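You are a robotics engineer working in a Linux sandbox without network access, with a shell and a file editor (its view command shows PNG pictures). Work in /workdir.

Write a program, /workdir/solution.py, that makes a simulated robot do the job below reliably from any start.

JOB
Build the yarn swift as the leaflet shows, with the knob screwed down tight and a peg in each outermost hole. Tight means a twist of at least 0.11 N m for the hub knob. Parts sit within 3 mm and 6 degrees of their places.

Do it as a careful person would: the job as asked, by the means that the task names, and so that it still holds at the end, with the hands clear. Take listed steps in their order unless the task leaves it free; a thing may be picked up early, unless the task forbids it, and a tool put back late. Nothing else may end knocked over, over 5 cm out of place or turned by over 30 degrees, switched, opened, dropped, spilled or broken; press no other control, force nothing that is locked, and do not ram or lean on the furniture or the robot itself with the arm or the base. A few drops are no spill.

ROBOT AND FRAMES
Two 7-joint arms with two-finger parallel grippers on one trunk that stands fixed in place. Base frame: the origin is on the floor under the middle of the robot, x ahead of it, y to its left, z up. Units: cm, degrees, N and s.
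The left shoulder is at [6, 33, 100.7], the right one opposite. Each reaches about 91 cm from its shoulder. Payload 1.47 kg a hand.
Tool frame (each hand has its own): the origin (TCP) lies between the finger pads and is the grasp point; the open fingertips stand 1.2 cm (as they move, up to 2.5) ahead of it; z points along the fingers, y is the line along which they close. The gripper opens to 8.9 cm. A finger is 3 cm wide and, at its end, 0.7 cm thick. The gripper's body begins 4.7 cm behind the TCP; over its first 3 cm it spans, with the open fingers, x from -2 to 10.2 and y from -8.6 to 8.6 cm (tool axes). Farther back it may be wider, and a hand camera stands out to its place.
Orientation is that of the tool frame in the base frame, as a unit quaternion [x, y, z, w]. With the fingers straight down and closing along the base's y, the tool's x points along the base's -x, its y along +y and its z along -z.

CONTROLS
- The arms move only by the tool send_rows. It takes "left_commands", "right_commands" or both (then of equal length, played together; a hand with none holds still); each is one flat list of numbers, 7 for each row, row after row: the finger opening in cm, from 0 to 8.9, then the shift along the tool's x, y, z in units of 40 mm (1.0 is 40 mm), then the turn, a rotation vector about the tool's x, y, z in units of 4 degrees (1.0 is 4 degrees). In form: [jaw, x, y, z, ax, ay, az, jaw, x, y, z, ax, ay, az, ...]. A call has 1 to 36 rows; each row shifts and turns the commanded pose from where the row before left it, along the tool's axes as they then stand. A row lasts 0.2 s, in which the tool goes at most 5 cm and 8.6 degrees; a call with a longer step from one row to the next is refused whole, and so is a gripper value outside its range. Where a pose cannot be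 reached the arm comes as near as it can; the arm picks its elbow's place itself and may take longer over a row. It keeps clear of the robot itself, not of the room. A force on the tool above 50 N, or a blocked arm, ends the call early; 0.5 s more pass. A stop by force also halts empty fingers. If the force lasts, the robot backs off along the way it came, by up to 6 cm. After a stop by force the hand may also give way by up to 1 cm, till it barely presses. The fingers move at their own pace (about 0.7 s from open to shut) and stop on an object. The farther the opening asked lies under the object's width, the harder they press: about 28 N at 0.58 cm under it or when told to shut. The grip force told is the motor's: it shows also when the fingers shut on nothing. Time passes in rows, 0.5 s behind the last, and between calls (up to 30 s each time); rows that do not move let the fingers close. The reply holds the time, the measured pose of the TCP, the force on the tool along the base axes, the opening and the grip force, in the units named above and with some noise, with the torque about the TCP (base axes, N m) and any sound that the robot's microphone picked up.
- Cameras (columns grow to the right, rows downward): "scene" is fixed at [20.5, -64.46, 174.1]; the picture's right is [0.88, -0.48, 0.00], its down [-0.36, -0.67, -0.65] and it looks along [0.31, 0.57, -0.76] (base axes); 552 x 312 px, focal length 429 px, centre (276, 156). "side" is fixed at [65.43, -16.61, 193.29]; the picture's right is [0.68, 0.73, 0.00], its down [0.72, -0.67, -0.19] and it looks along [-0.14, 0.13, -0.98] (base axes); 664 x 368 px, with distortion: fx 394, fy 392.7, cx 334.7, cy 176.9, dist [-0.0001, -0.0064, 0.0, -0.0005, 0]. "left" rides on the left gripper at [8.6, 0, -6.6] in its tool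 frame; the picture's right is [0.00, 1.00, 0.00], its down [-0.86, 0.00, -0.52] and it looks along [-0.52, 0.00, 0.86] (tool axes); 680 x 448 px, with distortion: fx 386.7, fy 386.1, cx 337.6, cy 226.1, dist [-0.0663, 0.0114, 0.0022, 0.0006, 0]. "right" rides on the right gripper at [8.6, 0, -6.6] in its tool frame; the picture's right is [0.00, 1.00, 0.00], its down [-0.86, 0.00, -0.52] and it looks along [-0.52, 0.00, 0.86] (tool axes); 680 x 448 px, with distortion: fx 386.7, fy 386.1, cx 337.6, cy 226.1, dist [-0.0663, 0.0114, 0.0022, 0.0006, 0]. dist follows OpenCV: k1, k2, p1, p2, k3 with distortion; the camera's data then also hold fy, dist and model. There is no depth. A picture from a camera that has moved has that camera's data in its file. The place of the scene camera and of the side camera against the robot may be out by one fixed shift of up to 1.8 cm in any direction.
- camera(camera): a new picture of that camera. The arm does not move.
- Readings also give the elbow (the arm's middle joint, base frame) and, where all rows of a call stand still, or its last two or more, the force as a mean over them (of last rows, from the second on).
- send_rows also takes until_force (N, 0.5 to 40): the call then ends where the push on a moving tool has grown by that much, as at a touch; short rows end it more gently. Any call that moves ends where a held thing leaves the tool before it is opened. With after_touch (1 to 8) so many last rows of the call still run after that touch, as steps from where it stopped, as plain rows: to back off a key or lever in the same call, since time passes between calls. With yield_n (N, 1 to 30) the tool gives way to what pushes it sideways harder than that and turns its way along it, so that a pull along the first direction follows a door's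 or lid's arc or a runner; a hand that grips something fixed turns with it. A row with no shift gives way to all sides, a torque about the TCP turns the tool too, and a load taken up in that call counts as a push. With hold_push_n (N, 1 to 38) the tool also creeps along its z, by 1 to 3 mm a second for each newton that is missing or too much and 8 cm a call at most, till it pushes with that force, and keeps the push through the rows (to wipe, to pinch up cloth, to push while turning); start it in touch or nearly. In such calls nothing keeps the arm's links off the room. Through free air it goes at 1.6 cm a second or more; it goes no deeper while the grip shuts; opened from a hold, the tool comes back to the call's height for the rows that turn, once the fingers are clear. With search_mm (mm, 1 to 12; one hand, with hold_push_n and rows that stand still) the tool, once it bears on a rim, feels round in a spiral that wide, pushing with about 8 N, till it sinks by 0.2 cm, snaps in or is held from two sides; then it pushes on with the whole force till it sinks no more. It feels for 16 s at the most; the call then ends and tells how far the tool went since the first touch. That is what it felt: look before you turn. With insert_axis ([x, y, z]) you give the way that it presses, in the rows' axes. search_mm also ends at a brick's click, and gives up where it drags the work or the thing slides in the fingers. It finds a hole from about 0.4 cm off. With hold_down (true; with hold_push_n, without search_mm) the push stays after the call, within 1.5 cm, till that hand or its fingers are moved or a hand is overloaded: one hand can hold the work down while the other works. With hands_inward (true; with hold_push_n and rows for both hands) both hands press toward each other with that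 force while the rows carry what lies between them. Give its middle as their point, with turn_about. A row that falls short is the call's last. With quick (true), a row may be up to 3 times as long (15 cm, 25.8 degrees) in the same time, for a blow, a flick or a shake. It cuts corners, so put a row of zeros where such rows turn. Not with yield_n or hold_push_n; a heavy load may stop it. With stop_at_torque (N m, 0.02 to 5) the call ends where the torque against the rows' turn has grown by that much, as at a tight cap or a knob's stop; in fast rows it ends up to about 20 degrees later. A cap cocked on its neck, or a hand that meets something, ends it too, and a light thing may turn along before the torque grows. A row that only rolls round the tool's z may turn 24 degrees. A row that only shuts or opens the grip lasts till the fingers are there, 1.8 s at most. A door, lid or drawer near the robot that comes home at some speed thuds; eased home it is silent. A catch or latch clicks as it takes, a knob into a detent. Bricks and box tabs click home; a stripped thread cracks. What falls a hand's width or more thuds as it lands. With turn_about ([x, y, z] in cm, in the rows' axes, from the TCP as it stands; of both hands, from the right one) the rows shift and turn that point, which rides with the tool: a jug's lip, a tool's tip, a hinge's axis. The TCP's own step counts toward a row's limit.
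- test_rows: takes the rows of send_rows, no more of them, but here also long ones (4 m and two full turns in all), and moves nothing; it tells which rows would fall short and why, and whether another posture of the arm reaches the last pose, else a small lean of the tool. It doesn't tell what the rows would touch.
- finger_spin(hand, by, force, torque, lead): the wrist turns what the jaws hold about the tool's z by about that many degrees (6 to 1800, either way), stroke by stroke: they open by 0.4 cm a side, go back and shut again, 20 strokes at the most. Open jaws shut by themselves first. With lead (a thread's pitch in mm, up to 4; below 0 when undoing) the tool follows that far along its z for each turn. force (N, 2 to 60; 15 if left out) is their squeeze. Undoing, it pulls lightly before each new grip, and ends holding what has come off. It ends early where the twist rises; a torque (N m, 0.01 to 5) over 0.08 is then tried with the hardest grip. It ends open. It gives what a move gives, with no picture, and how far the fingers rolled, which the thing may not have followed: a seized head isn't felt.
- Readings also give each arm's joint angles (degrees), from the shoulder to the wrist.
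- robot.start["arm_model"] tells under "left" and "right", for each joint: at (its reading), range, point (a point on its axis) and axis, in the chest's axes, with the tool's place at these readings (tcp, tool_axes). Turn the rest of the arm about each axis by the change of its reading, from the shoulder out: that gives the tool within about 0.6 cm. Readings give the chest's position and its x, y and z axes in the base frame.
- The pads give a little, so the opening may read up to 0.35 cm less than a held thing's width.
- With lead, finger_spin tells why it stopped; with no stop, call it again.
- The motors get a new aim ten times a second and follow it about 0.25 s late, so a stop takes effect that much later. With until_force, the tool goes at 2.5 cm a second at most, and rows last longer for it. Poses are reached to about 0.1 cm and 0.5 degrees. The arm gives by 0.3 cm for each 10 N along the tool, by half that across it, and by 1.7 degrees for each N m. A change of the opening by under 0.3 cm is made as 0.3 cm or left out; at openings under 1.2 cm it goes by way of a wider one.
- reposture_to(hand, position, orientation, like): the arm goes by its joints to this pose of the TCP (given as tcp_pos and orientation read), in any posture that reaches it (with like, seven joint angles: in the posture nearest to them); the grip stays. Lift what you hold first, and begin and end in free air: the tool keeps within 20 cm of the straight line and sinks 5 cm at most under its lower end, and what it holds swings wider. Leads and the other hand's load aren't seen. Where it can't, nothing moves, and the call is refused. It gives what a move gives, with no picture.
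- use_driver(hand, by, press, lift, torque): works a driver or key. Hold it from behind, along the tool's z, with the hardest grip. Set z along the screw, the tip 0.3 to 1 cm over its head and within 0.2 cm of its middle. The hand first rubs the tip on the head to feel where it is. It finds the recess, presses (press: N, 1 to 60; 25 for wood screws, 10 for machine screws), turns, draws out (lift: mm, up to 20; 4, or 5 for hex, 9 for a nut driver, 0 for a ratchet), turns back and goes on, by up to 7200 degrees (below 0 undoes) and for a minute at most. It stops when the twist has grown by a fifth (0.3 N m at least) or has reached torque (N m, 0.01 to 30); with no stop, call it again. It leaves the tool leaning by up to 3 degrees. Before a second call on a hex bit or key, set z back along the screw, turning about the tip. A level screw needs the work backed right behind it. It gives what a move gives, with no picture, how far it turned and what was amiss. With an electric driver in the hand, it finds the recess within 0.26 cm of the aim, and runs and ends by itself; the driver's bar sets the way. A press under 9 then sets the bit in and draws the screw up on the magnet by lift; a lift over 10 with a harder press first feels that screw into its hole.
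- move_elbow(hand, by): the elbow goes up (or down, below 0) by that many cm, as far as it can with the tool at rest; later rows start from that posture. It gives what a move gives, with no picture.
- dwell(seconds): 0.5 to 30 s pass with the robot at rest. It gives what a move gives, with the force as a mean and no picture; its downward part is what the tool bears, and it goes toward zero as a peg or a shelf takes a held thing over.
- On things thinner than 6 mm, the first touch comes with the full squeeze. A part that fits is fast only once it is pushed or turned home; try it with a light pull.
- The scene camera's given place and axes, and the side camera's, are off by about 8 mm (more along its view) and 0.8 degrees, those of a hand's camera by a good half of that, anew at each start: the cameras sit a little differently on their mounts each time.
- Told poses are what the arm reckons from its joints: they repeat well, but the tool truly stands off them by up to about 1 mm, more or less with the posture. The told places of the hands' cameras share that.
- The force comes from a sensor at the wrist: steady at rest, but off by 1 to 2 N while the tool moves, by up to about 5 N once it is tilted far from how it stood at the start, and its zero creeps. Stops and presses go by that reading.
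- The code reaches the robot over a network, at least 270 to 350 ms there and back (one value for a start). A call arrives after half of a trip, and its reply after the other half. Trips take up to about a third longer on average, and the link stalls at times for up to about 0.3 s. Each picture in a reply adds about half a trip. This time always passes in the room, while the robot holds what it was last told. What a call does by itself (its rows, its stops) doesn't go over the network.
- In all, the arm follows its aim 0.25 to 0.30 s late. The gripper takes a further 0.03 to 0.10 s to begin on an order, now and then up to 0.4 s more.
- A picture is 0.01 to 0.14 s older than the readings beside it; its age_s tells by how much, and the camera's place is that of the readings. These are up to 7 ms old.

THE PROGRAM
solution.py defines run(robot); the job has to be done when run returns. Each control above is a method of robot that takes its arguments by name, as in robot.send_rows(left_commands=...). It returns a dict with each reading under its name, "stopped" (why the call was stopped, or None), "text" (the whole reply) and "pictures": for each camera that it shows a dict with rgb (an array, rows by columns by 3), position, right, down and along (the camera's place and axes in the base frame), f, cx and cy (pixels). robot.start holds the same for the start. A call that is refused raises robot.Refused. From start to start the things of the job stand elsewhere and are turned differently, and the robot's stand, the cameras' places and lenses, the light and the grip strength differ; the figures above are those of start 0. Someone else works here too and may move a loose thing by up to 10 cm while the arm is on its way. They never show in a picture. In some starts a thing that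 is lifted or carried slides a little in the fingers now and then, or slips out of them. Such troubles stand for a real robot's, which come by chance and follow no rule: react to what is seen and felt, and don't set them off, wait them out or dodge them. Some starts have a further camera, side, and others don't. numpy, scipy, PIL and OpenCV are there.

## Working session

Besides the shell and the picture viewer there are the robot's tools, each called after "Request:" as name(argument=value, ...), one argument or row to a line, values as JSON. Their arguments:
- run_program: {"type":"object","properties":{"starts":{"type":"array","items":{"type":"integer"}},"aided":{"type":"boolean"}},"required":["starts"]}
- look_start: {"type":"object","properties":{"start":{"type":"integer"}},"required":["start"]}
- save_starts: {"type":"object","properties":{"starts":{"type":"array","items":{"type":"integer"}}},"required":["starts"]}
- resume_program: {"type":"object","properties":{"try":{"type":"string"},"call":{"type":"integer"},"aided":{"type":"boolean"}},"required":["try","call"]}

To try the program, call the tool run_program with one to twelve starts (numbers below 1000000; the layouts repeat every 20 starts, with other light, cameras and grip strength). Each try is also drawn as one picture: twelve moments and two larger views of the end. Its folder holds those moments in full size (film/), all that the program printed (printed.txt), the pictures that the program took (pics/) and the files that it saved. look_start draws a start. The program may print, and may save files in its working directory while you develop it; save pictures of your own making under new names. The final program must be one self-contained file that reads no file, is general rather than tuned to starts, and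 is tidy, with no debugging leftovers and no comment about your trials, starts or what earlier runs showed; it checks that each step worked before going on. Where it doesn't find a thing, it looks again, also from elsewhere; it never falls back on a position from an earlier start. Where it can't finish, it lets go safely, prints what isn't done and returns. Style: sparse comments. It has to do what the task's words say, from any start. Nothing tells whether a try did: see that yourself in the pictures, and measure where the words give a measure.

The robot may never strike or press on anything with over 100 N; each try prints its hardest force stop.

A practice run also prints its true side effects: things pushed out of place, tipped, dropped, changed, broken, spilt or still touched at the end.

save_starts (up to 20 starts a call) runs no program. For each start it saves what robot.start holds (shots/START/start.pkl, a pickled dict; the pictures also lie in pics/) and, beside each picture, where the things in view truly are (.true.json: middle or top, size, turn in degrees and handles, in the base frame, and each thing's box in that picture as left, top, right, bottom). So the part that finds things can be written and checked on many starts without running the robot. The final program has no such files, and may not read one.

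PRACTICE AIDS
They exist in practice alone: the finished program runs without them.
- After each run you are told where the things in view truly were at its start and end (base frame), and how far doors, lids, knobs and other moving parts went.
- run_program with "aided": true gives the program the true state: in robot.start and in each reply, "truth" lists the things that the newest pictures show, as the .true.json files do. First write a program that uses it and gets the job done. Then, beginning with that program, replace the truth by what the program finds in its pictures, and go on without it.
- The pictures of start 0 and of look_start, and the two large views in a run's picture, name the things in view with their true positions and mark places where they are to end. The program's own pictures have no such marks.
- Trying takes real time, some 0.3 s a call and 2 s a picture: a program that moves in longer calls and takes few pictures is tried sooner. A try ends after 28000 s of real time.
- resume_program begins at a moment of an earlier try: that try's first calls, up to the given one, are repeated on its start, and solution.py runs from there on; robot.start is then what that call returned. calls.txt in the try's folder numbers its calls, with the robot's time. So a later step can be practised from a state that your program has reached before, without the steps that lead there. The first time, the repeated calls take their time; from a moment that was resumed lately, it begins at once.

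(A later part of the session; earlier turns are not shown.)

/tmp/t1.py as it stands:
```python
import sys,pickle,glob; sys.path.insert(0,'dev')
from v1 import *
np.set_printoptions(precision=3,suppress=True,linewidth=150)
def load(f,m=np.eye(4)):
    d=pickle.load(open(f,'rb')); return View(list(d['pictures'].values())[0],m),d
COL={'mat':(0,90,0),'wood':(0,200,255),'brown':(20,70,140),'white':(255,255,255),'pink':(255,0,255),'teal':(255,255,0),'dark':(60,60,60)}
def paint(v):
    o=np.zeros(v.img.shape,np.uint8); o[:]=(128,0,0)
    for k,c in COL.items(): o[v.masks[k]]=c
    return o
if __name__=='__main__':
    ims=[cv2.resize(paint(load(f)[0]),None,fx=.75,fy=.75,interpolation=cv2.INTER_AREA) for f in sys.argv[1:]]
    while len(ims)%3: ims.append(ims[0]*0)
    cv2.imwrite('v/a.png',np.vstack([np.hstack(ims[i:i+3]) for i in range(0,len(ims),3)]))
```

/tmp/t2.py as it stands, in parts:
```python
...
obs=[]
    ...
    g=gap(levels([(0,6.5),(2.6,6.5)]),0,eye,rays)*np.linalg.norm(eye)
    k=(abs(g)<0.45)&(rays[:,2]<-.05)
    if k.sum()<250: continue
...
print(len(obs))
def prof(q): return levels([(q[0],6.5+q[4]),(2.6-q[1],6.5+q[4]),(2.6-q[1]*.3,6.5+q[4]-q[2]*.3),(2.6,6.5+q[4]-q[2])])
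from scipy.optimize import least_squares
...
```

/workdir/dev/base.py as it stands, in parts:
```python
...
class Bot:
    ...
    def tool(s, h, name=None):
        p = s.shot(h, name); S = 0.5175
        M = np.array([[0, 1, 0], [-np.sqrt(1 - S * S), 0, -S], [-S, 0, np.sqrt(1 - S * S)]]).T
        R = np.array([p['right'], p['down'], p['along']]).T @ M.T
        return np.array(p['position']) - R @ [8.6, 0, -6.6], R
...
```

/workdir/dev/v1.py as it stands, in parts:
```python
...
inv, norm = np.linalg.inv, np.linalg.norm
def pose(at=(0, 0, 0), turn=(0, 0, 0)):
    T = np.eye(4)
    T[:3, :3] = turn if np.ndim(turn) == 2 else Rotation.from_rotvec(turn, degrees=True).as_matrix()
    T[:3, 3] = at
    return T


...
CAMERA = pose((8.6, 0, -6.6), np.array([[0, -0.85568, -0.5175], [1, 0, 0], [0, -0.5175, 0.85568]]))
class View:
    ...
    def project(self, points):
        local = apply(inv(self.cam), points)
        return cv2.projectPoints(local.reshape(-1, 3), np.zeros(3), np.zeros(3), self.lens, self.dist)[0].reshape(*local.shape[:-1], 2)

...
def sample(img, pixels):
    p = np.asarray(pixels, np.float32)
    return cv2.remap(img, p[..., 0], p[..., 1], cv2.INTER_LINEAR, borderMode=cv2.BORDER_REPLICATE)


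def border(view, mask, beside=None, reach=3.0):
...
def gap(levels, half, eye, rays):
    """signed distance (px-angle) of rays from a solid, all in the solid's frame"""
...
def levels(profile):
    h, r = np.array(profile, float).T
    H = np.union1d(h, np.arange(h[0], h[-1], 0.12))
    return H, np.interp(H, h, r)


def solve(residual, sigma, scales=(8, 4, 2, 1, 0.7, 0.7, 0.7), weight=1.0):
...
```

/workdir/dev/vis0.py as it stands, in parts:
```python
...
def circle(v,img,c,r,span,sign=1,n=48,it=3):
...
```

View /workdir/v/a.jpg

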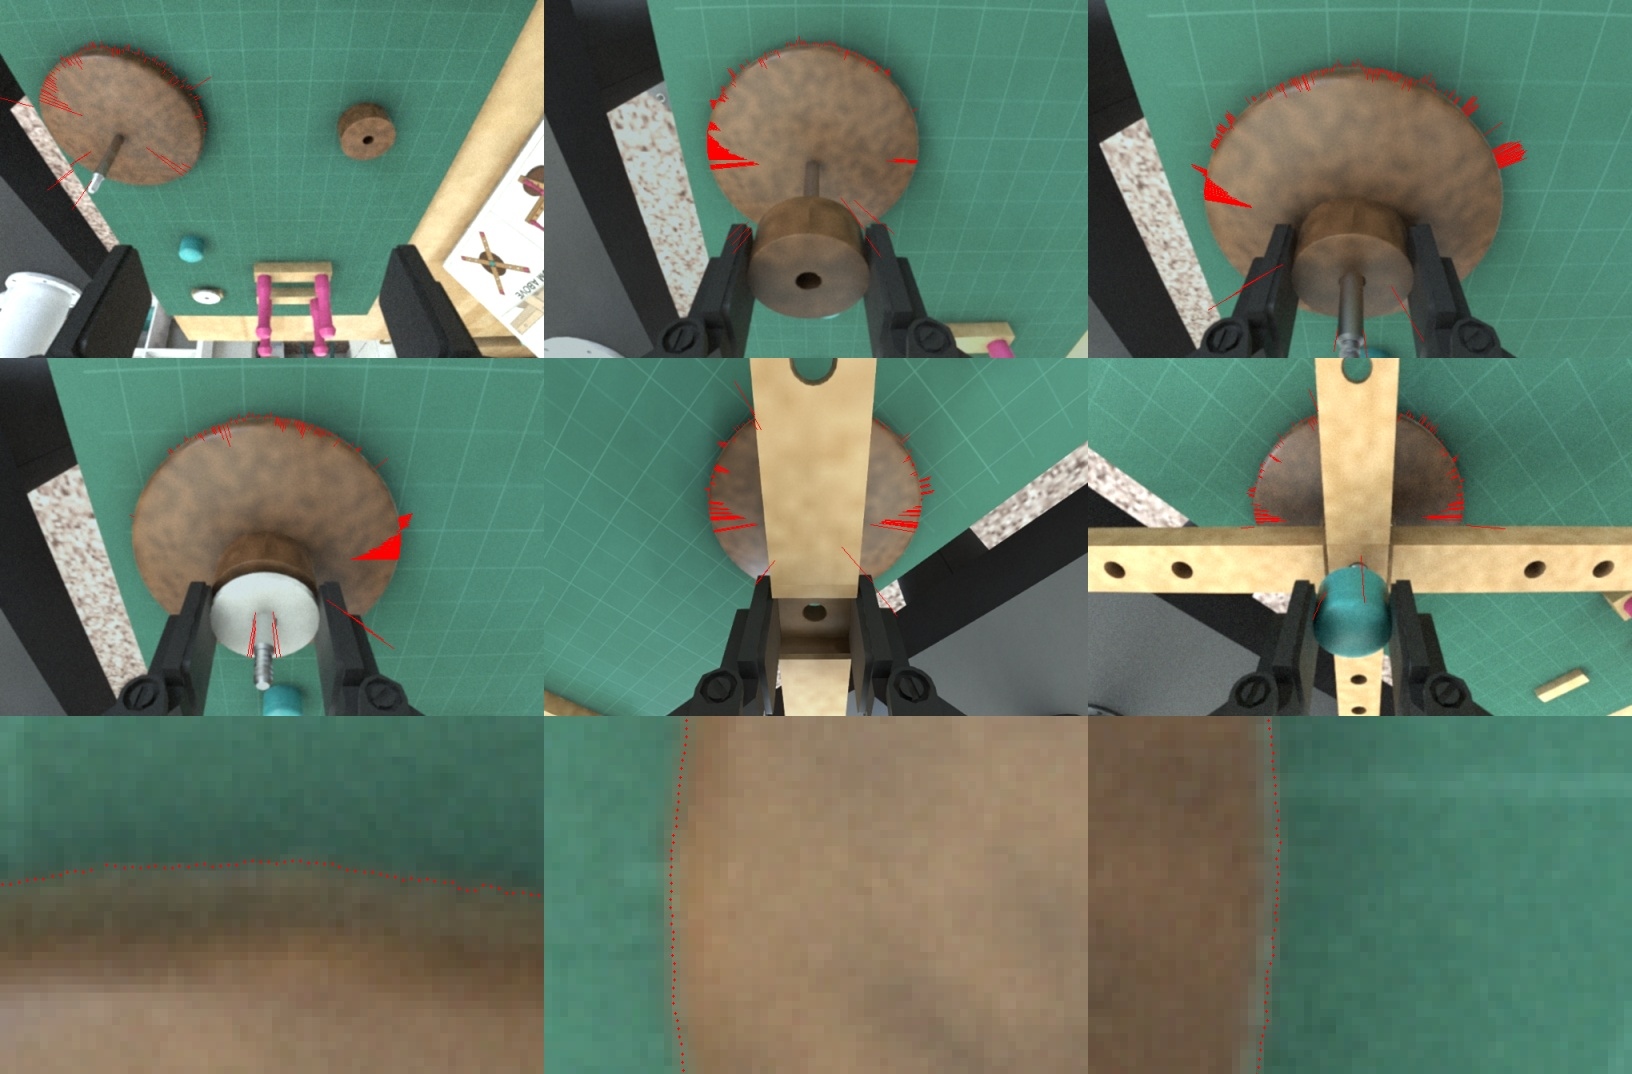

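```bash
cd /workdir; python - <<'E'
s=open('/tmp/t2.py').read()
s=s[:s.index('def prof')].replace('abs(g)<0.45','abs(g)<1.0')
s+='''
def prof(q): return levels([(q[0],6.5+q[4]),(q[1],6.5+q[4]),(q[1]+.3,6.5+q[4]-q[2]),(2.6,2.2)])
from scipy.optimize import least_squares
def res(x,split=False):
    L=prof(x[:5]); out=[]
    for i,(f,v,c,r) in enumerate(obs): out.append(gap(L,0,v.cam[:3,3]-c-np.r_[x[5+2*i:7+2*i],0],r)*v.f+x[3])
    return out if split else np.concatenate(out)
x=np.r_[0.3,1.4,0.3,0,0,np.zeros(2*len(obs))]
for fs in (3,1,.5): r=least_squares(lambda x:np.r_[res(x),x[3]*1000],x,loss='cauchy',f_scale=fs,max_nfev=15); x=r.x
print(r.x[:5],np.median(abs(r.fun)))
L=prof(r.x[:5])
for i,(f,v,c,rays) in enumerate(obs):
    x,e,H=solve(lambda x:gap(L,0,v.cam[:3,3]-c-x,rays)*v.f+r.x[3],[1,1,1])
    print(f[5:8],f[21:-4].ljust(18),len(rays),c[:2],x,'%.2f'%np.median(abs(e)),'range %.0f'%norm(v.cam[:3,3]-c))
ims=[]
for i in (1,7,12,16,19,len(obs)-1):
    f,v,c,rays=obs[i]
    p=border(v,~v.masks['mat']); rays=v.rays(p)@v.cam[:3,:3].T
    e=gap(L,0,v.cam[:3,3]-c-np.r_[r.x[5+2*i:7+2*i],0],rays)*v.f
    im=np.ascontiguousarray((v.img*[60,105,90]*1.3).clip(0,255).astype(np.uint8)[:,:,::-1]); u=v.project(c+[0,0,1.3])
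    for q,d in list(zip(p,e))[::3]:
        if abs(d)<4:
            n=(q-u)/norm(q-u); cv2.line(im,tuple(q.round().astype(int)),tuple((q+n*d*15).round().astype(int)),(0,0,255))
    ims.append(cv2.resize(im,None,fx=.7,fy=.7,interpolation=cv2.INTER_AREA))
cv2.imwrite('v/a.jpg',np.vstack([np.hstack(ims[i:i+3]) for i in range(0,len(ims),3)]))
'''
open('/tmp/t2.py','w').write(s)
E
rm -f v/a.jpg; python /tmp/t2.py
```

```text
42
[ 0.405  1.587  0.183  0.    -0.071] 0.465411155394448
004 26_R               141 [34.2  3.3] [ 0.028  0.198 -0.043] 0.59 range 29
004 27_R               119 [34.2  3.3] [-0.01   0.086 -0.068] 0.30 range 35
004 28_R               128 [34.2  3.3] [ 0.034  0.136 -0.038] 0.40 range 29
004 29_R               101 [34.2  3.3] [ 0.042  0.158 -0.028] 0.33 range 31
004 31_R               102 [34.2  3.3] [0.009 0.16  0.029] 0.40 range 32
004 32_R               116 [34.2  3.3] [ 0.051  0.147 -0.033] 0.31 range 29
004 33_R               105 [34.2  3.3] [ 0.029  0.149 -0.028] 0.33 range 36
004 34_R               122 [34.2  3.3] [ 0.035  0.154 -0.029] 0.31 range 30
004 35_R               94 [34.2  3.3] [ 0.033  0.141 -0.115] 0.36 range 25
004 36_R               98 [34.2  3.3] [-0.033  0.173 -0.178] 0.41 range 33
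005 01_overfoot        239 [34.2  3.3] [-0.03   0.191 -0.001] 0.41 range 20
005 04_foot            181 [35.  -1.7] [ 0.021  0.091 -0.027] 0.23 range 24
005 06_spacer_over     201 [35.  -1.7] [ 0.047  0.107 -0.04 ] 0.26 range 21
005 07_spacer_over     203 [35.  -1.7] [ 0.022  0.125 -0.024] 0.28 range 20
005 08_spacer_low      307 [35.  -1.7] [ 0.033  0.148 -0.063] 0.50 range 15
005 09_spacer_done     185 [35.  -1.7] [ 0.036  0.08  -0.041] 0.21 range 24
005 11_washer_over     209 [35.  -1.7] [ 0.018  0.133 -0.023] 0.33 range 21
005 12_washer_over     212 [35.  -1.7] [ 0.044  0.137 -0.019] 0.28 range 20
005 13_washer_low      300 [35.  -1.7] [ 0.033  0.139 -0.041] 0.43 range 16
005 14_washer_done     163 [35.  -1.7] [ 0.037  0.072 -0.018] 0.21 range 25
006 01_right           163 [35.  -1.7] [0.03  0.089 0.009] 0.28 range 25
006 03_A_over          174 [35.  -1.7] [ 0.074 -0.132  0.071] 0.34 range 20
006 04_A_over          172 [35.  -1.7] [ 0.081 -0.136  0.065] 0.39 range 20
006 05_A_low           202 [35.  -1.7] [ 0.094 -0.148  0.057] 0.51 range 17
006 06_A_done          140 [35.  -1.7] [ 0.074 -0.118  0.086] 0.23 range 26
006 08_B_over          174 [35.  -1.7] [ 0.11  -0.158  0.111] 0.72 range 19
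006 09_B_over          176 [35.  -1.7] [ 0.076 -0.131  0.088] 0.58 range 19
006 10_B_low           172 [35.  -1.7] [ 0.106 -0.122  0.086] 0.63 range 16
006 11_B_done          124 [35.  -1.7] [ 0.117 -0.123  0.147] 0.32 range 25
007 01_left            124 [35.  -1.7] [ 0.063 -0.113  0.124] 0.26 range 25
007 03_knob_over       154 [35.  -1.7] [ 0.092  0.09  -0.039] 0.57 range 21
007 04_knob_over       164 [35.  -1.7] [ 0.097  0.086 -0.069] 0.67 range 21
007 05_knob_low        149 [35.  -1.7] [ 0.089  0.119 -0.041] 0.53 range 20
007 06_knob_spun       155 [35.1 -1.8] [ 0.034  0.172 -0.025] 0.66 range 20
007 07_knob_spun       138 [35.1 -1.8] [-0.005  0.057  0.032] 0.57 range 20
007 08_knob_spun       159 [35.1 -1.8] [ 0.028  0.107 -0.074] 0.52 range 19
007 09_knob_done       129 [35.1 -1.8] [ 0.016  0.107 -0.045] 0.44 range 27
008 01_right           125 [35.1 -1.8] [ 0.02   0.116 -0.03 ] 0.38 range 27
008 02_right           126 [35.1 -1.8] [0.059 0.134 0.003] 0.35 range 23
008 03_right           161 [35.1 -1.8] [ 0.036  0.111 -0.053] 0.60 range 19
008 04_right           123 [35.1 -1.8] [0.066 0.076 0.002] 0.42 range 28
010 12_foot_side       123 [34.2  3.3] [-0.008  0.112  0.102] 0.80 range 21
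```

View /workdir/v/a.jpg

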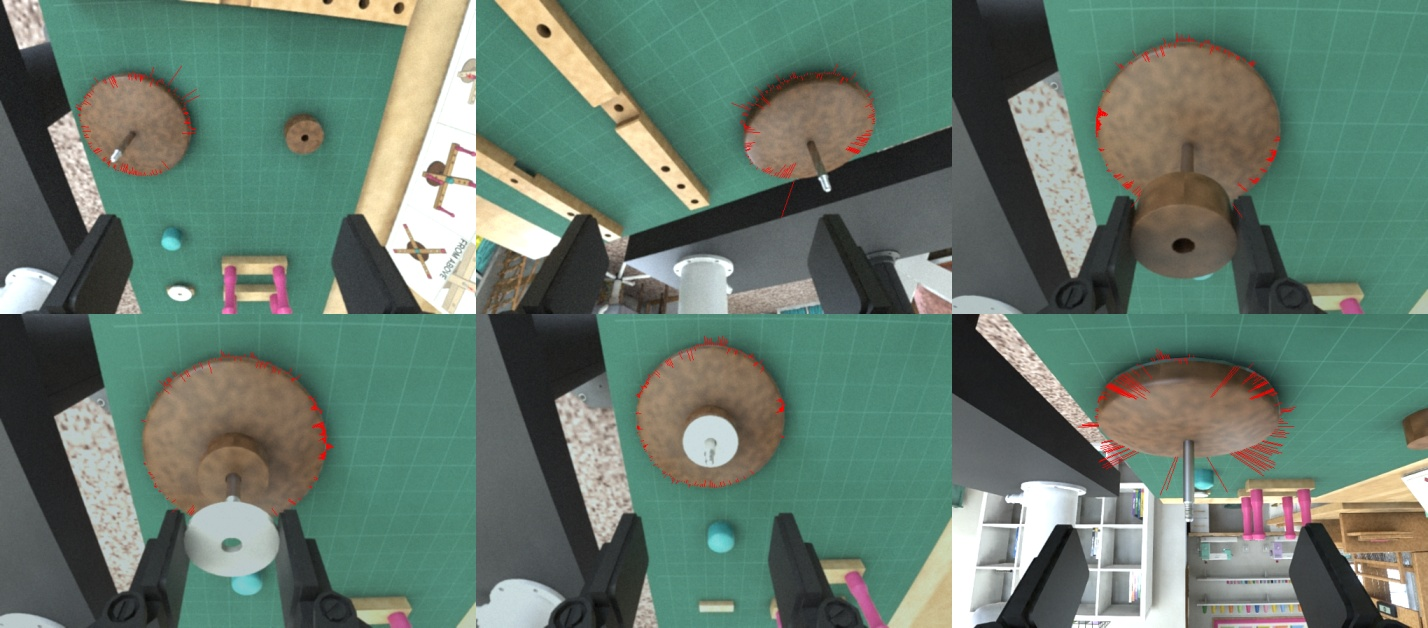

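```bash
cd /workdir; sed -i "s/'white': .*/'white': (red > 0.15) \& (red - blue < 0.66) \& (g > 0.3),/" dev/v1.py; cat > /tmp/t3.py <<'E'
import sys; sys.path.insert(0,'/tmp')
from t1 import *
from scipy.optimize import least_squares
def mount(x): return inv(CAMERA)@pose(CAMERA[:3,3]+x[:3],Rotation.from_rotvec(x[3:],degrees=True).as_matrix()@CAMERA[:3,:3])
M={'left':mount(np.array([0,.037,-.189, -.16,-.151,.289])),'right':mount(np.array([.192,.249,0, .077,0,.156]))}
def views(pat):
    for f in sorted(sum([glob.glob(p) for p in pat.split()],[])):
        d=pickle.load(open(f,'rb')); h=list(d['pictures'])[0]
        if h in M: yield f,View(d['pictures'][h],M[h]),d
def collect(name,mask,P0,pat,maxr=26):
    obs=[]
    for f,v,d in views(pat):
      for t in [t for t in d.get('truth') or [] if name in t['name'] and t['tilt']<1 and t['foot_top_z'][0]<76.3]:
        c=np.r_[t['centre'][:2],t['foot_top_z'][0]]; eye=v.cam[:3,3]-c
        if norm(eye)>maxr or norm(v.tool[:3,3]-c)<4: continue
        p=border(v,mask(v))
        if len(p)<50: continue
        rays=v.rays(p)@v.cam[:3,:3].T
        k=(abs(gap(levels(P0),0,eye,rays)*norm(eye))<0.45)&(rays[:,2]<-.05)
        if k.sum()>100: obs.append((f,v,c,rays[k][::2]))
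    return obs[::max(1,len(obs)//20)]
def learn(obs,prof,q):
    n=len(q)
    def res(x):
        L=levels(prof(x[:n])); return np.concatenate([gap(L,0,v.cam[:3,3]-c-np.r_[x[n+2*i:n+2+2*i],0],r)*v.f for i,(f,v,c,r) in enumerate(obs)]+[(x[:n]-q)*5])
    x=np.r_[q,np.zeros(2*len(obs))]
    for fs in (3,1,.5): r=least_squares(res,x,loss='cauchy',f_scale=fs,max_nfev=10); x=r.x
    print(len(obs),np.array(prof(x[:n])).round(2).tolist(),np.median(abs(r.fun)))
    L=levels(prof(x[:n])); Z=[]
    for f,v,c,rays in obs:
        y,e,H=solve(lambda x:gap(L,0,v.cam[:3,3]-c-x,rays)*v.f,[1,1,1]); Z.append(np.r_[y,norm(v.cam[:3,3]-c)])
    print(np.array(Z).T.round(2))
if __name__=='__main__':
    pat='runs/00[45678]_start2/shot_*.pkl runs/010_start2/shot_*.pkl'
    for name,mask,prof,q,R in (
     ('spacer',lambda v:~v.masks['mat'],lambda q:[(q[0],q[1]),(2.2-.15,q[1]),(2.2,q[1]-q[2])],[0,2.2,.05],36),
     ('washer',lambda v:v.masks['white'],lambda q:[(q[0],q[1]),(.4,q[1])],[0,2.1],36),
     ('knob',lambda v:v.masks['teal'],lambda q:[(q[0],q[1]),(q[2],q[1]),(2.25,q[3]),(2.5,q[4])],[0,1.5,1.9,1.25,.6],30),
     ('peg',lambda v:v.masks['pink'],lambda q:[(q[0],q[1]),(q[2],q[3]),(4.5,q[4]),(7.9,q[5]),(8.6,q[6]),(9.1,q[7]),(9.5,q[8])],[1.5,.97,3.55,.97,.75,.75,1.02,.9,.6],24)):
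        print(name); q=np.array(q,float); learn(collect(name,mask,prof(q),pat,R),prof,q)
E
time python /tmp/t3.py
```

```text
spacer
25 [[-0.04, 2.16], [2.05, 2.16], [2.2, 2.17]] 0.22213350761158468
[[-0.01  0.03 -0.01 -0.06 -0.02 -0.05 -0.06  0.04 -0.04 -0.1   0.   -0.05 -0.04 -0.08 -0.09 -0.06 -0.05 -0.06 -0.04 -0.06 -0.02 -0.05 -0.03 -0.13
  -0.03]
 [-0.09 -0.02 -0.03 -0.11 -0.02  0.07  0.03 -0.02  0.1   0.05  0.01  0.12  0.12  0.13  0.03  0.05  0.03  0.03  0.03  0.03  0.02  0.03  0.02  0.04
   0.12]
 [ 0.09  0.17  0.11  0.11  0.16  0.01  0.02 -0.12 -0.05  0.04 -0.03  0.01  0.18  0.09  0.02  0.03 -0.05 -0.05 -0.08 -0.06 -0.1  -0.04 -0.11 -0.01
  -0.07]
 [28.69 35.66 29.36 31.27 32.3  28.96 35.65 29.76 27.55 34.37 28.03 24.23 31.81 24.09 24.14 31.59 22.74 22.74 22.74 22.74 22.74 22.74 22.74 29.51
  16.13]]
washer
4 [[0.4, 2.11], [0.4, 2.11]] 0.42237162239713005
[[-0.39  0.01  0.19 -0.03]
 [ 0.07  0.18  0.25  0.2 ]
 [ 0.28 -0.14  0.01 -0.16]
 [15.36 28.12 27.03 21.93]]
knobTraceback (most recent call last):
  File "/tmp/t3.py", line 40, in <module>
    print(name); q=np.array(q,float); learn(collect(name,mask,prof(q),pat,R),prof,q)
                                            ~~~~~~~^^^^^^^^^^^^^^^^^^^^^^^^^
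  File "/tmp/t3.py", line 16, in collect
    p=border(v,mask(v))
  File "/workdir/dev/v1.py", line 67, in border
    n = -np.stack([sample(g, p[None])[0] for g in np.gradient(soft)[::-1]], -1)
                   ~~~~~~^^^^^^^^^^^^
  File "/workdir/dev/v1.py", line 59, in sample
    return cv2.remap(img, p[..., 0], p[..., 1], cv2.INTER_LINEAR, borderMode=cv2.BORDER_REPLICATE)
           ~~~~~~~~~^^^^^^^^^^^^^^^^^^^^^^^^^^^^^^^^^^^^^^^^^^^^^^^^^^^^^^^^^^^^^^^^^^^^^^^^^^^^^^
cv2.error: OpenCV(4.12.0) /io/opencv/modules/imgproc/src/imgwarp.cpp:1703: error: (-215:Assertion failed) !_map1.empty() in function 'remap'


real	0m5.765s
user	0m6.438s
sys	0m0.442s
```

```bash
cd /workdir
python - <<'E'
s=open('dev/v1.py').read()
s=s.replace("    p = np.asarray(pixels, np.float32)\n","    p = np.asarray(pixels, np.float32)\n    if not p.size: return np.zeros(p.shape[:-1] + img.shape[2:], img.dtype)\n")
open('dev/v1.py','w').write(s)
E
sed -i 's#pat=.runs/00\[45678\]_start2/shot_\*.pkl runs/010_start2/shot_\*.pkl.#pat="runs/00[456789]_start2/shot_*.pkl runs/010_start2/shot_*.pkl"#' /tmp/t3.py; python /tmp/t3.py | tail -n +9; python - <<'E'
import json,glob
for s in range(20):
    T={}
    for f in glob.glob(f'/workdir/shots/{s}/pics/*.true.json'):
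        d=json.load(open(f)); d=d if isinstance(d,list) else d.get('things',d)
        for t in d:
            k=t['name']+(str(t['tilt']) if 'arm' in t['name'] else '')
            T[k]=t
    b=T['swift project board']['centre']
    r=lambda k:'(%5.1f,%5.1f)'%(T[k]['centre'][0]-b[0],T[k]['centre'][1]-b[1]) if k in T else '     -       '
    print(s,'board',b[:2],'foot',r('swift foot'),'spacer',r('hub spacer'),'knob',r('hub knob'),'A',r('swift arm0'),T.get('swift arm0',{}).get('yaw'),'B',r('swift arm180'))
E
```

```text
 [28.69 35.66 29.36 31.27 32.3  28.96 35.65 29.76 27.55 34.37 28.03 24.23 31.81 24.09 24.14 31.59 22.74 22.74 22.74 22.74 22.74 22.74 22.74 29.51
  16.13]]
washer
4 [[0.4, 2.11], [0.4, 2.11]] 0.42237162239713005
[[-0.39  0.01  0.19 -0.03]
 [ 0.07  0.18  0.25  0.2 ]
 [ 0.28 -0.14  0.01 -0.16]
 [15.36 28.12 27.03 21.93]]
knob
6 [[0.13, 1.47], [1.99, 1.47], [2.25, 1.28], [2.5, 0.6]] 0.26483656556412094
[[ 0.07  0.01  0.01 -0.01  0.32  0.17]
 [ 0.11  0.11 -0.06  0.14 -0.04  0.09]
 [ 0.2   0.14  0.   -0.1   0.02  0.01]
 [25.7  25.65 23.05 17.2  27.02 16.93]]
peg
17 [[1.36, 0.97], [3.48, 0.99], [4.5, 0.76], [7.9, 0.76], [8.6, 1.09], [9.1, 0.93], [9.5, 0.62]] 0.23277653751055655
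[[-0.09  0.06  0.05  0.05 -0.02  0.03  0.02 -0.03  0.1   0.04  0.04 -0.01  0.04  0.02 -0.02  0.02  0.02]
 [ 0.26  0.13  0.06  0.03  0.23  0.07  0.11 -0.21  0.1   0.05  0.15  0.08  0.07  0.15  0.1   0.14  0.18]
 [ 0.12  0.04  0.03 -0.05  0.08  0.02  0.07 -0.19  0.08 -0.09  0.05  0.03 -0.1   0.    0.01 -0.03 -0.02]
 [23.07 22.08 23.37 20.23 23.56 22.15 18.82 23.68 22.4  20.57 23.66 21.94 19.02 22.32 20.51 15.73 14.43]]
0 board [56.5, 6.0] foot (  1.3, 13.4) spacer (  6.7,-40.9) knob (-14.5,-25.0) A (  0.5, 25.0) -180.0 B (  0.5, 33.0)
1 board [45.3, 20.0] foot ( -5.2,-10.2) spacer ( -1.5,-40.9) knob (  4.1, 10.9) A ( -1.6, 22.0) -1.0 B (  0.5, 33.0)
2 board [45.1, 2.8] foot (-10.9,  0.5) spacer (  9.1, -0.1) knob ( -8.9,-18.4) A (  1.1, 15.0) 175.0 B (  0.3, 33.0)
3 board [41.0, 12.8] foot (  6.7,  1.2) spacer (-12.7,  6.4) knob (-17.7,-17.1) A (  0.2, 25.0) -179.0 B (  0.1, 33.0)
4 board [50.8, 13.1] foot ( -5.8,  7.4) spacer ( 15.8, -7.6) knob ( 14.4,-24.2) A (  0.3, 25.0) -180.0 B (  0.3, 33.0)
5 board [41.3, 2.6] foot (-11.7,  7.7) spacer ( -9.9,-10.5) knob (  5.3,-39.6) A ( -2.6, 23.6) 13.0 B (  0.4, 33.0)
6 board [51.1, 0.7] foot (  1.3, -5.6) spacer ( -0.6,-38.1) knob (-12.3,  8.8) A (  0.6, 25.0) 180.0 B (  0.6, 33.0)
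7 board [50.8, 13.6] foot (  7.2,-14.2) spacer (-12.7,  6.9) knob (  3.4,-37.4) A ( -1.6, 16.8) -14.0 B (  0.0, 33.0)
8 board [56.2, 11.8] foot (-10.7,  5.9) spacer ( -3.1,-17.0) knob (  2.8,-39.7) A (  7.1, 25.2) 2.0 B (  0.9, 33.0)
9 board [41.5, 16.0] foot (  1.2, 10.8) spacer ( -8.1, -4.6) knob ( 13.9,-35.0) A (  0.5, 25.0) -180.0 B (  0.5, 33.0)
10 board [56.5, 10.8] foot ( -8.4, -2.5) spacer (  5.0,-11.7) knob (  3.2,-39.2) A ( -0.2, 17.4) -164.0 B (  0.2, 33.0)
11 board [41.1, 14.6] foot ( -8.8, 14.3) spacer (-10.9,-18.7) knob (  6.0,-42.1) A (  0.4, 25.0) -180.0 B (  0.4, 33.0)
12 board [56.5, -4.8] foot ( -1.4, 12.1) spacer (-14.5, -4.0) knob (-18.1,-26.5) A (  0.7, 25.0) 180.0 B (  0.7, 33.0)
13 board [51.3, 0.2] foot ( -7.4, -3.3) spacer ( 14.1,-18.3) knob (-14.9,  8.8) A ( -2.0, 18.5) 173.0 B (  0.3, 33.0)
14 board [41.6, 16.7] foot (  9.9,  7.9) spacer (-10.9,  9.8) knob ( -9.6,-10.2) A (  0.5, 25.0) -180.0 B (  0.5, 33.0)
15 board [56.5, 6.0] foot ( -1.5,  0.5) spacer (  7.0,-17.9) knob ( -4.3,-15.8) A ( -3.1, 23.7) 171.0 B (  0.5, 33.0)
16 board [51.2, 11.3] foot (  1.0,  3.0) spacer (-11.3,-42.1) knob (  9.6,-19.4) A (  0.8, 25.0) 179.0 B (  0.9, 33.0)
17 board [46.6, -0.3] foot (  2.4, -6.7) spacer (  9.4,-41.7) knob ( 15.9,-12.0) A ( -1.1, 22.9) 167.0 B (  0.4, 33.0)
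18 board [45.7, 13.7] foot ( 12.7, -2.9) spacer ( -5.6,-23.5) knob ( 16.7,-13.0) A ( -1.2, 15.2) -161.0 B (  0.7, 33.0)
19 board [50.8, 7.4] foot ( -2.1,  3.9) spacer (  8.9,-39.9) knob (-16.6,-17.2) A (  1.7, 20.9) -16.0 B (  0.0, 33.0)
```

```bash
cd /workdir; cat > dev/see.py <<'E'
"""Builds the yarn swift: spacer, washer, crossed arms and knob on the post, then the four pegs.

Poses are 4 x 4 matrices in the base frame (cm, degrees). A part's own frame has its origin
in the middle of its underside and z up. A heading is the direction of a frame's x axis.
"""
from collections import namedtuple

import cv2
import numpy as np
from scipy import ndimage
from scipy.spatial.transform import Rotation

inv, norm = np.linalg.inv, np.linalg.norm


class Trouble(Exception):
    """A step did not work and has to be tried again."""


# Geometry

def pose(at=(0, 0, 0), turn=(0, 0, 0)):
    T = np.eye(4)
    T[:3, :3] = turn if np.ndim(turn) == 2 else Rotation.from_rotvec(turn, degrees=True).as_matrix()
    T[:3, 3] = at
    return T


def upright(x, y, z, heading=0):
    return pose((x, y, z), (0, 0, heading))


def raised(T, by):
    return pose((0, 0, by)) @ T


def apply(T, points):
    return np.asarray(points, float) @ T[:3, :3].T + T[:3, 3]


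def rotvec(T):
    return Rotation.from_matrix(T[:3, :3]).as_rotvec(degrees=True)


def bearing(v):
    return np.degrees(np.arctan2(v[1], v[0]))


def heading_of(T):
    return bearing(T[:, 0])


def tilt_of(T):
    return np.degrees(np.arccos(np.clip(T[2, 2], -1, 1)))


def apart(a, b):
    return norm(a[:2, 3] - b[:2, 3])


def wrap(angle):
    return (angle + 180) % 360 - 180


def ring(angles):
    a = np.radians(angles)
    return np.stack([np.cos(a), np.sin(a), 0 * a], -1)


def solve(residual, sigma, weight=1.0, scales=(1e6,) * 3):
    """Robust Gauss-Newton fit of corrections that are expected to lie within sigma of zero."""
    prior = np.array(sigma, float) ** -2
    x = np.zeros(len(prior))
    for scale in scales:
        e = residual(x)
        J = np.stack([residual(x + 1e-3 * k) - e for k in np.eye(len(x))]) * 1e3
        w = weight / (1 + (e / scale) ** 2) ** 2
        x -= np.linalg.solve(J * w @ J.T + np.diag(prior), J * w @ e + prior * x)
    return x, residual(x)


# The parts

class Part:
    """A turned shape given by (height, radius) pairs, or the top face of a bar of half length `half`.

    holes are (x, height, radius); grip is the fingertips' height over the underside.
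    """

    def __init__(self, name, colour, profile, width, grip, half=0, holes=()):
        self.name, self.colour, self.width, self.grip, self.half, self.holes = name, colour, width, grip, half, holes
        h, r = np.array(profile, float).T
        self.height, self.radius = h[-1], r.max()
        self.h = np.union1d(h, np.arange(h[0], h[-1], 0.12))
        self.r = np.interp(self.h, h, r)
        if half:
            self.cloud = np.array([(x, y, h[0]) for x in np.linspace(-half, half, 35) for y in (-r[0], 0, r[0])])
        else:
            self.cloud = np.vstack([b * ring(np.arange(0, 360, 15)) + (0, 0, a) for a, b in profile])

    def gap(self, camera, rays):
        """Angle by which each ray passes outside the shape; camera is given in the part's frame."""
        eye, d = camera[:3, 3], rays @ camera[:3, :3].T
        t = (self.h - eye[2]) / (d[:, 2:] + 1e-9)
        x, y = eye[0] + t * d[:, :1], eye[1] + t * d[:, 1:2]
        off = np.maximum(abs(x) - self.half, abs(y) - self.r) if self.half else np.hypot(x, y) - self.r
        return np.where(t > 0, off / abs(t), 1).min(axis=1)


PEG_HOLES = [(x, 1.8, 0.5) for x in (-15.5, -12, -8.5, 8.5, 12, 15.5)]
FOOT = Part('foot', 'brown', [(0.4, 6.43), (1.6, 6.43), (1.9, 6.25), (2.6, 2.2)], 0.8, 3.4)
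SPACER = Part('spacer', 'brown', [(0, 2.17), (2.2, 2.17)], 4.4, 0.5, holes=[(0, 2.2, 0.43)])
WASHER = Part('washer', 'white', [(0.3, 2.11), (0.4, 2.11)], 4.2, -0.3)
LOWER = Part('arm with the notch up', 'pale', [(1.8, 1.4)], 2.8, 0.35, 17, [(0, 0.9, 0.43)] + PEG_HOLES)
UPPER = Part('arm with the notch down', 'pale', [(1.8, 1.4)], 2.8, 0.35, 17, [(0, 1.8, 0.43)] + PEG_HOLES)
KNOB = Part('knob', 'teal', [(0.1, 1.47), (2, 1.47), (2.25, 1.28), (2.5, 0.6)], 3.0, 0.65)
PEG = Part('peg', 'pink', [(1.45, 0.97), (3.5, 0.99), (4.5, 0.76), (7.9, 0.76), (8.6, 1.07), (9.1, 0.93), (9.5, 0.62)],
           2.05, 7.4)


# Seeing

CAMERA = pose((8.6, 0, -6.6), np.array([[0, -0.85568, -0.5175], [1, 0, 0], [0, -0.5175, 0.85568]]))
Fit = namedtuple('Fit', 'pose score support holes')


def sample(image, pixels):
    at = np.moveaxis(pixels[..., ::-1], -1, 0)
    if image.ndim == 3:
        return np.stack([sample(image[..., k], pixels) for k in range(3)], -1)
    return ndimage.map_coordinates(image.astype(np.float32, copy=False), at, order=1, mode='nearest')


class View:
    """A hand camera's picture, with its colours taken relative to the green mat's."""

    def __init__(self, picture, mount):
        axes = Rotation.from_matrix(np.array([picture[k] for k in ('right', 'down', 'along')]).T)
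        self.told = pose(picture['position'], axes.as_matrix())
        self.tool, self.camera = self.told @ inv(CAMERA), self.told @ mount
        self.f = picture['f']
        self.lens = np.array([[self.f, 0, picture['cx']], [0, picture.get('fy', self.f), picture['cy']], [0, 0, 1]])
        self.dist = np.array(picture.get('dist', [0] * 5), float)
        rgb = picture['rgb'].astype(np.float32) + 1
        self.size = np.array(rgb.shape[1::-1])
        smooth = cv2.GaussianBlur(rgb, (0, 0), 1)
        r, g, b = cv2.split(smooth)
        green = (g > 1.3 * r) & (g > 0.85 * b) & (g > 40)
        mat = np.median(rgb[green], axis=0) if green.sum() > 2000 else np.float32([64, 106, 89])
        self.image = rgb / mat
        r, light, b = cv2.split(np.log(smooth / mat))
        red, blue = r - light, b - light
        self.masks = {
            'mat': (abs(red) < 0.25) & (abs(blue) < 0.1),
            'brown': (red > 0.42) & (blue < 0.06) & (light < 0.25),
            'wood': (red > 0.5) & (blue < -0.03),
            'pale': (red > 0.45) & (blue < 0.05) & (light > 0.1),
            'white': (red > 0.15) & (red - blue < 0.66) & (light > 0.3),
            'pink': (red > 0.75) & (blue > 0.27),
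            'teal': (red < 0.15) & (blue - 0.25 * red > 0.09)}

    def project(self, points):
        """Pixels of base-frame points; those far outside the picture come out at -1."""
        local = apply(inv(self.camera), points)
        seen = norm(local[..., :2], axis=-1) < 1.6 * local[..., 2]
        x, y = np.moveaxis(local[..., :2] / np.where(seen, local[..., 2], 1e9)[..., None], -1, 0)
        k1, k2, p1, p2, k3 = self.dist
        rr = x * x + y * y
        k = 1 + rr * (k1 + rr * (k2 + rr * k3))
        bent = np.stack([x * k + 2 * p1 * x * y + p2 * (rr + 2 * x * x), y * k + 2 * p2 * x * y + p1 * (rr + 2 * y * y)], -1)
        return np.where(seen[..., None], bent * self.lens.diagonal()[:2] + self.lens[:2, 2], -1)

    def inside(self, pixels, margin=0):
        return ((pixels >= margin) & (pixels <= self.size - 1 - margin)).all(axis=-1)

    def rays(self, pixels):
        if not len(pixels):
            return np.zeros((0, 3))
        flat = cv2.undistortPoints(np.array(pixels, float).reshape(-1, 1, 2), self.lens, self.dist)[:, 0]
        return np.c_[flat, np.ones(len(flat))]

    def on_plane(self, pixels, z):
        d = self.rays(pixels) @ self.camera[:3, :3].T
        return self.camera[:3, 3] + d * ((z - self.camera[2, 3]) / np.minimum(d[:, 2:], -1e-3))

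    def shows(self, colour, points):
        pixels = self.project(points)
        return sample(self.masks[colour], pixels) * self.inside(pixels)

    def outline(self, part, T, gate):
        """Rays through the colour edges, found to a fraction of a pixel, that lie near the part's outline."""
        mask = ~self.masks['mat'] if part.colour == 'brown' else self.masks[part.colour]
        mask = ndimage.binary_opening(mask, np.ones((2, 2)))
        p = np.argwhere(mask & ~ndimage.binary_erosion(mask))[:, ::-1].astype(float)
        p = p[self.inside(p, 5)]
        p = p[abs(part.gap(inv(T) @ self.camera, self.rays(p))) * self.f < gate]
        soft = cv2.GaussianBlur(mask.astype(np.float32), (0, 0), 2)
        out = -np.stack([sample(g, p) for g in np.gradient(soft)[::-1]], -1)
        out /= norm(out, axis=1, keepdims=True) + 1e-9
        for _ in range(3):
            line = sample(self.image, p[:, None] + out[:, None] * np.linspace(-4, 4, 17)[:, None])
            outer = line[:, -3:].mean(axis=1)
            step = line[:, :3].mean(axis=1) - outer
            share = np.einsum('ijk,ik->ij', line[:, 3:-3] - outer[:, None], step) / ((step ** 2).sum(1)[:, None] + 1e-6)
            shift = (share.clip(-0.2, 1.2).mean(axis=1) - 0.5) * 5.5
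            p = p + out * shift[:, None]
        good = (sample(mask, p - 3 * out) > 0.5) & (sample(mask, p + 3 * out) < 0.5)
        return self.rays(p[good & (abs(shift) < 0.3) & (norm(step, axis=1) > 0.15)])

    def hole(self, T, hole, search):
        """Pixel of the middle of a hole whose rim shows within `search` cm of its expected place, or None."""
        x, h, radius = hole
        middle = np.array([x, 0, h], float)
        at = apply(T, middle)
        if not self.inside(self.project(apply(T, middle + radius * ring(np.arange(0, 360, 90)))), 3).all():
            return None
        rim, fine = ring(np.arange(0, 360, 15)), 1.6 * norm(at - self.camera[:3, 3]) / self.f
        grid = np.stack(np.meshgrid(*[np.linspace(-1, 1, 11)] * 2, [0]), -1).reshape(-1, 1, 3)
        for span in (search, search / 4, search / 20):
            d = max(fine, span / 5)
            inner, outer = (sample(self.image[..., 0], self.project(apply(T, middle + span * grid + r * rim)))
                            for r in (radius - d, radius + d))
            drop = (outer - inner) / np.median(outer, axis=1, keepdims=True)
            best = np.tanh(2 * np.maximum(drop, -0.5 * drop)).mean(axis=1).argmax()
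            middle = middle + span * grid[best, 0]
        return self.project(apply(T, middle)) if np.percentile(drop[best], 30) > 0.12 else None

    def fit(self, part, T, sigma, gate=0.8):
        """Refines a part's pose; sigma is its doubt along and about its own axes."""
        guess, x = T, np.zeros(6)
        scale = self.f / max(4, norm(apply(T, (0, 0, part.height / 2)) - self.camera[:3, 3]))
        for gate in (gate, 0.25):
            rays = self.outline(part, T, gate * scale + 2)
            count, rays = len(rays), rays[::len(rays) // 250 + 1]
            found = [(hole, self.hole(T, hole, gate)) for hole in part.holes]
            found = [(hole, pixel) for hole, pixel in found if pixel is not None]
            spots = np.array([(hole[0], 0, hole[1]) for hole, _ in found]).reshape(-1, 3)
            pixels = np.array([pixel for _, pixel in found]).reshape(-1, 2)

            def residual(x):
                T = guess @ pose(x[:3], x[3:])
                return np.r_[part.gap(inv(T) @ self.camera, rays) * self.f, (self.project(apply(T, spots)) - pixels).ravel()]

            weight = np.r_[np.full(len(rays), min(0.3, 40 / (len(rays) + 1))), np.full(pixels.size, 5.0)]
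            x, e = solve(residual, sigma, weight, np.geomspace(gate * scale + 2, 1.2, 7), x)
            T = guess @ pose(x[:3], x[3:])
        close = 1 / (1 + (e / 1.5) ** 2) ** 2
        score = close[:len(rays)].sum() * count / max(1, len(rays))
        holes = [hole for (hole, _), miss in zip(found, norm(e[len(rays):].reshape(-1, 2), axis=1)) if miss < 2]
        local = apply(inv(self.camera) @ T, part.cloud)
        hull = cv2.convexHull(np.float32(local[:, :2] / np.maximum(local[:, 2:], 1) * self.f))
        return Fit(T, score + 30 * len(holes), score / (0.9 * cv2.arcLength(hull, True) + 1), holes)
E
python - <<'E'
s=open('/workdir/dev/see.py').read()
s=s.replace("def solve(residual, sigma, weight=1.0, scales=(1e6,) * 3):","def solve(residual, sigma, weight=1.0, scales=(1e6,) * 3, start=0):").replace("x = np.zeros(len(prior))\n","x = np.zeros(len(prior)) + start\n")
open('/workdir/dev/see.py','w').write(s)
E
cat > dev/off.py <<'E'
import sys,pickle,glob,json,time; sys.path.insert(0,'/workdir/dev')
from see import *
np.set_printoptions(precision=2,suppress=True,linewidth=170)
def mount(x): return inv(CAMERA)@pose(CAMERA[:3,3]+x[:3],Rotation.from_rotvec(x[3:],degrees=True).as_matrix()@CAMERA[:3,:3])
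M2={'left':mount(np.array([0,.037,-.189, -.16,-.151,.289])),'right':mount(np.array([.192,.249,0, .077,0,.156]))}
def load(f,M=None):
    d=pickle.load(open(glob.glob(f)[0],'rb')); h=list(d['pictures'])[0]
    return View(d['pictures'][h],M[h] if M else np.eye(4)),d
def draw(v,fits,scale=.75):
    im=np.ascontiguousarray((v.image*[70,105,90]*1.1).clip(0,255).astype(np.uint8)[:,:,::-1])
    for part,T in fits:
        g=np.stack(np.meshgrid(np.arange(680.),np.arange(448.)),-1).reshape(-1,2)[::3]
        e=part.gap(inv(T)@v.camera,v.rays(g))*v.f
        for q in g[abs(e)<.6].astype(int): im[q[1],q[0]]=(0,0,255)
        for x,h,r in part.holes:
            for q in v.project(apply(T,[x,0,h]+r*ring(np.arange(0,360,20)))): cv2.circle(im,tuple(q.round().astype(int)),0,(255,255,0),-1)
    return cv2.resize(im,None,fx=scale,fy=scale,interpolation=cv2.INTER_AREA) if scale!=1 else im
def sheet(ims,cols=3,out='/workdir/v/a.jpg'):
    while len(ims)%cols: ims.append(ims[0]*0)
    cv2.imwrite(out,np.vstack([np.hstack(ims[i:i+cols]) for i in range(0,len(ims),cols)]),[1,92])
E
cat > /tmp/t4.py <<'E'
import sys; sys.path.insert(0,'/workdir/dev')
from off import *
def tip(w): return 1.2 + np.sqrt(5.5**2 - (w / 2 - .9)**2) - 4.204
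ims=[]
for f,part,off,grip in (('005/06',SPACER,0,.5),('005/07',SPACER,0,.5),('005/08',SPACER,0,.5),('005/11',WASHER,0,-.4),('005/12',WASHER,0,-.4),('005/13',WASHER,0,-.4),('006/03',LOWER,0,.26),('006/04',LOWER,0,.26),('006/05',LOWER,0,.26),('006/08',UPPER,3.3,.26),('006/09',UPPER,3.3,.26),('006/10',UPPER,3.3,.26),('007/03',KNOB,0,.65),('007/04',KNOB,0,.65),('007/05',KNOB,0,.65),('008/07',PEG,0,7.4),('008/08',PEG,0,7.4),('008/09',PEG,0,7.4),('008/10',PEG,0,7.4),('008/14',PEG,0,7.4),('008/15',PEG,0,7.4),('008/16',PEG,0,7.4),('010/03',PEG,0,7.4),('010/05',PEG,0,7.4),('010/08',KNOB,0,.65),('010/10',KNOB,0,.65)):
    v,d=load('runs/%s_start2/shot_%s*.pkl'%tuple(f.split('/')),M2)
    G=inv(pose((-off,0,grip+tip(part.width)),(180,0,0)))
    t=time.time()
    a=v.fit(part,v.tool@G,(.5,.3,.5,3 if part is PEG else .5,8,.5)); b=v.fit(part,v.tool@G,(.5,.3,.5,.3,.3,.3))
    ft=v.fit(FOOT,upright(35,-1.7,75.3),(.5,.5,.1,.1,.1,.1)); t=time.time()-t
    D=inv(v.tool@G)@a.pose; E=inv(v.tool@G)@b.pose
    print(f,part.name[:6].ljust(6),D[:3,3],rotvec(D),'%4d %.2f %d'%(a.score,a.support,len(a.holes)),'|',E[:3,3],'%4d'%b.score,'| foot %.2f'%ft.support,(b.pose[:2,3]-ft.pose[:2,3])@(v.tool@G)[:2,:2] if part is not PEG else '','%.1fs'%t)
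    if f[-2:] in('07','12','04','09') : ims.append(draw(v,[(part,a.pose),(FOOT,ft.pose)],1)[100:,140:540])
sheet(ims,4)
E
rm -f v/a.jpg; python /tmp/t4.py
```

```text
005/06 spacer [ 0.21 -0.   -0.19] [ 0.19 -0.32  0.  ]  146 0.26 1 | [ 0.18  0.   -0.21]  147 | foot 0.67 [0.2 0.1] 0.1s
005/07 spacer [ 0.31 -0.   -0.12] [ 0.27 -0.76  0.  ]  144 0.25 1 | [ 0.2  0.  -0.2]  154 | foot 0.71 [0.05 0.04] 0.1s
005/08 spacer [ 0.19 -0.01 -0.14] [-0.   -3.74 -0.  ]   30 0.07 0 | [ 0.68 -0.04  0.22]   16 | foot 0.68 [ 0.53 -0.04] 0.1s
005/11 washer [ 0.09 -0.01 -0.27] [ 0.09  3.44 -0.  ]  191 0.54 0 | [0.45 0.   0.1 ]  153 | foot 0.68 [0.49 0.03] 0.1s
005/12 washer [ 0.11 -0.   -0.24] [ 0.16  3.01 -0.  ]  191 0.54 0 | [0.43 0.01 0.07]  160 | foot 0.70 [0.3 0. ] 0.1s
005/13 washer [ 0.03  0.01 -0.32] [ 0.08  3.76 -0.  ]  167 0.48 0 | [ 0.44 -0.    0.08]  147 | foot 0.65 [0.27 0.  ] 0.1s
006/03 arm wi [ 0.05 -0.03 -0.  ] [-0.09  0.06 -0.01]  662 0.14 1 | [ 0.04 -0.03 -0.01]  662 | foot 0.53 [-0.05 -0.  ] 0.1s
006/04 arm wi [ 0.05 -0.03 -0.01] [-0.11  0.04 -0.01]  661 0.14 1 | [ 0.04 -0.03 -0.01]  662 | foot 0.52 [-0.03 -0.  ] 0.1s
006/05 arm wi [ 0.   -0.03  0.01] [ 0.    0.18 -0.02]  637 0.14 0 | [-0.   -0.03 -0.  ]  634 | foot 0.50 [-0.07  0.04] 0.1s
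006/08 arm wi [ 0.01 -0.02  0.04] [-0.06  0.04  0.15]  600 0.05 1 | [ 0.01 -0.02  0.04]  599 | foot 0.31 [0.09 0.21] 0.1s
006/09 arm wi [ 0.01 -0.02  0.04] [-0.06  0.04  0.15]  612 0.05 1 | [ 0.01 -0.02  0.04]  612 | foot 0.32 [0.05 0.08] 0.1s
006/10 arm wi [-0.03 -0.09  0.4 ] [ 0.02 -3.34 -0.47]  633 0.06 0 | [ 0.   -0.01  0.  ]  634 | foot 0.27 [0.03 0.05] 0.1s
007/03 knob   [-0.08  0.   -0.27] [ 0.01  8.81 -0.  ]  123 0.40 0 | [ 0.06  0.01 -0.28]  129 | foot 0.36 [0.04 0.26] 0.1s
007/04 knob   [-0.07  0.01 -0.3 ] [ 0.08  6.59 -0.01]  128 0.41 0 | [ 0.04  0.01 -0.3 ]  135 | foot 0.35 [-0.09 -0.03] 0.1s
007/05 knob   [-0.05  0.   -0.28] [ 0.01  6.55 -0.  ]  156 0.50 0 | [ 0.07 -0.   -0.28]  163 | foot 0.35 [-0.08 -0.02] 0.1s
008/07 peg    [ 0.16 -0.19 -0.13] [-1.32 -1.04 -0.  ]  238 0.61 0 | [ 0.24 -0.14  0.05]  216 | foot 0.00  0.1s
008/08 peg    [ 0.13 -0.18 -0.06] [-1.11 -0.25 -0.  ]  236 0.61 0 | [ 0.15 -0.15 -0.02]  216 | foot 0.28  0.1s
008/09 peg    [ 0.1 -0.2 -0.2] [-1.34 -1.2  -0.  ]  236 0.61 0 | [ 0.19 -0.15  0.01]  208 | foot 0.28  0.1s
008/10 peg    [ 0.16 -0.16 -0.16] [-1.06 -1.2  -0.  ]  252 0.65 0 | [ 0.16 -0.13 -0.04]  226 | foot 0.27  0.1s
008/14 peg    [ 0.03 -0.02 -0.28] [-0.1  -1.12 -0.  ]  210 0.55 0 | [ 0.05 -0.03 -0.14]  205 | foot 0.00  0.1s
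008/15 peg    [ 0.02 -0.04 -0.26] [-0.32 -0.91 -0.  ]  217 0.57 0 | [ 0.01 -0.02 -0.17]  208 | foot 0.13  0.1s
008/16 peg    [ 0.01 -0.04 -0.26] [-0.2 -0.8 -0. ]  221 0.58 0 | [ 0.02 -0.03 -0.17]  210 | foot 0.14  0.2s
010/03 peg    [ 0.21  0.16 -0.15] [ 1.05 -0.96  0.  ]  250 0.65 0 | [ 0.26  0.11 -0.01]  222 | foot 0.03  0.1s
010/05 peg    [ 0.18  0.1  -0.19] [ 0.64 -0.98  0.  ]  245 0.63 0 | [ 0.14  0.07 -0.12]  228 | foot 0.04  0.1s
010/08 knob   [-0.01  0.   -1.09] [ 0.   -0.41  0.  ]  130 0.45 0 | [-0.02  0.   -1.09]  130 | foot 0.03 [10.07 -6.35] 0.1s
010/10 knob   [-0.04  0.01 -1.12] [ 0.05 -0.47  0.  ]  145 0.50 0 | [-0.04  0.01 -1.12]  145 | foot 0.04 [  0.97 -12.92] 0.1s
```

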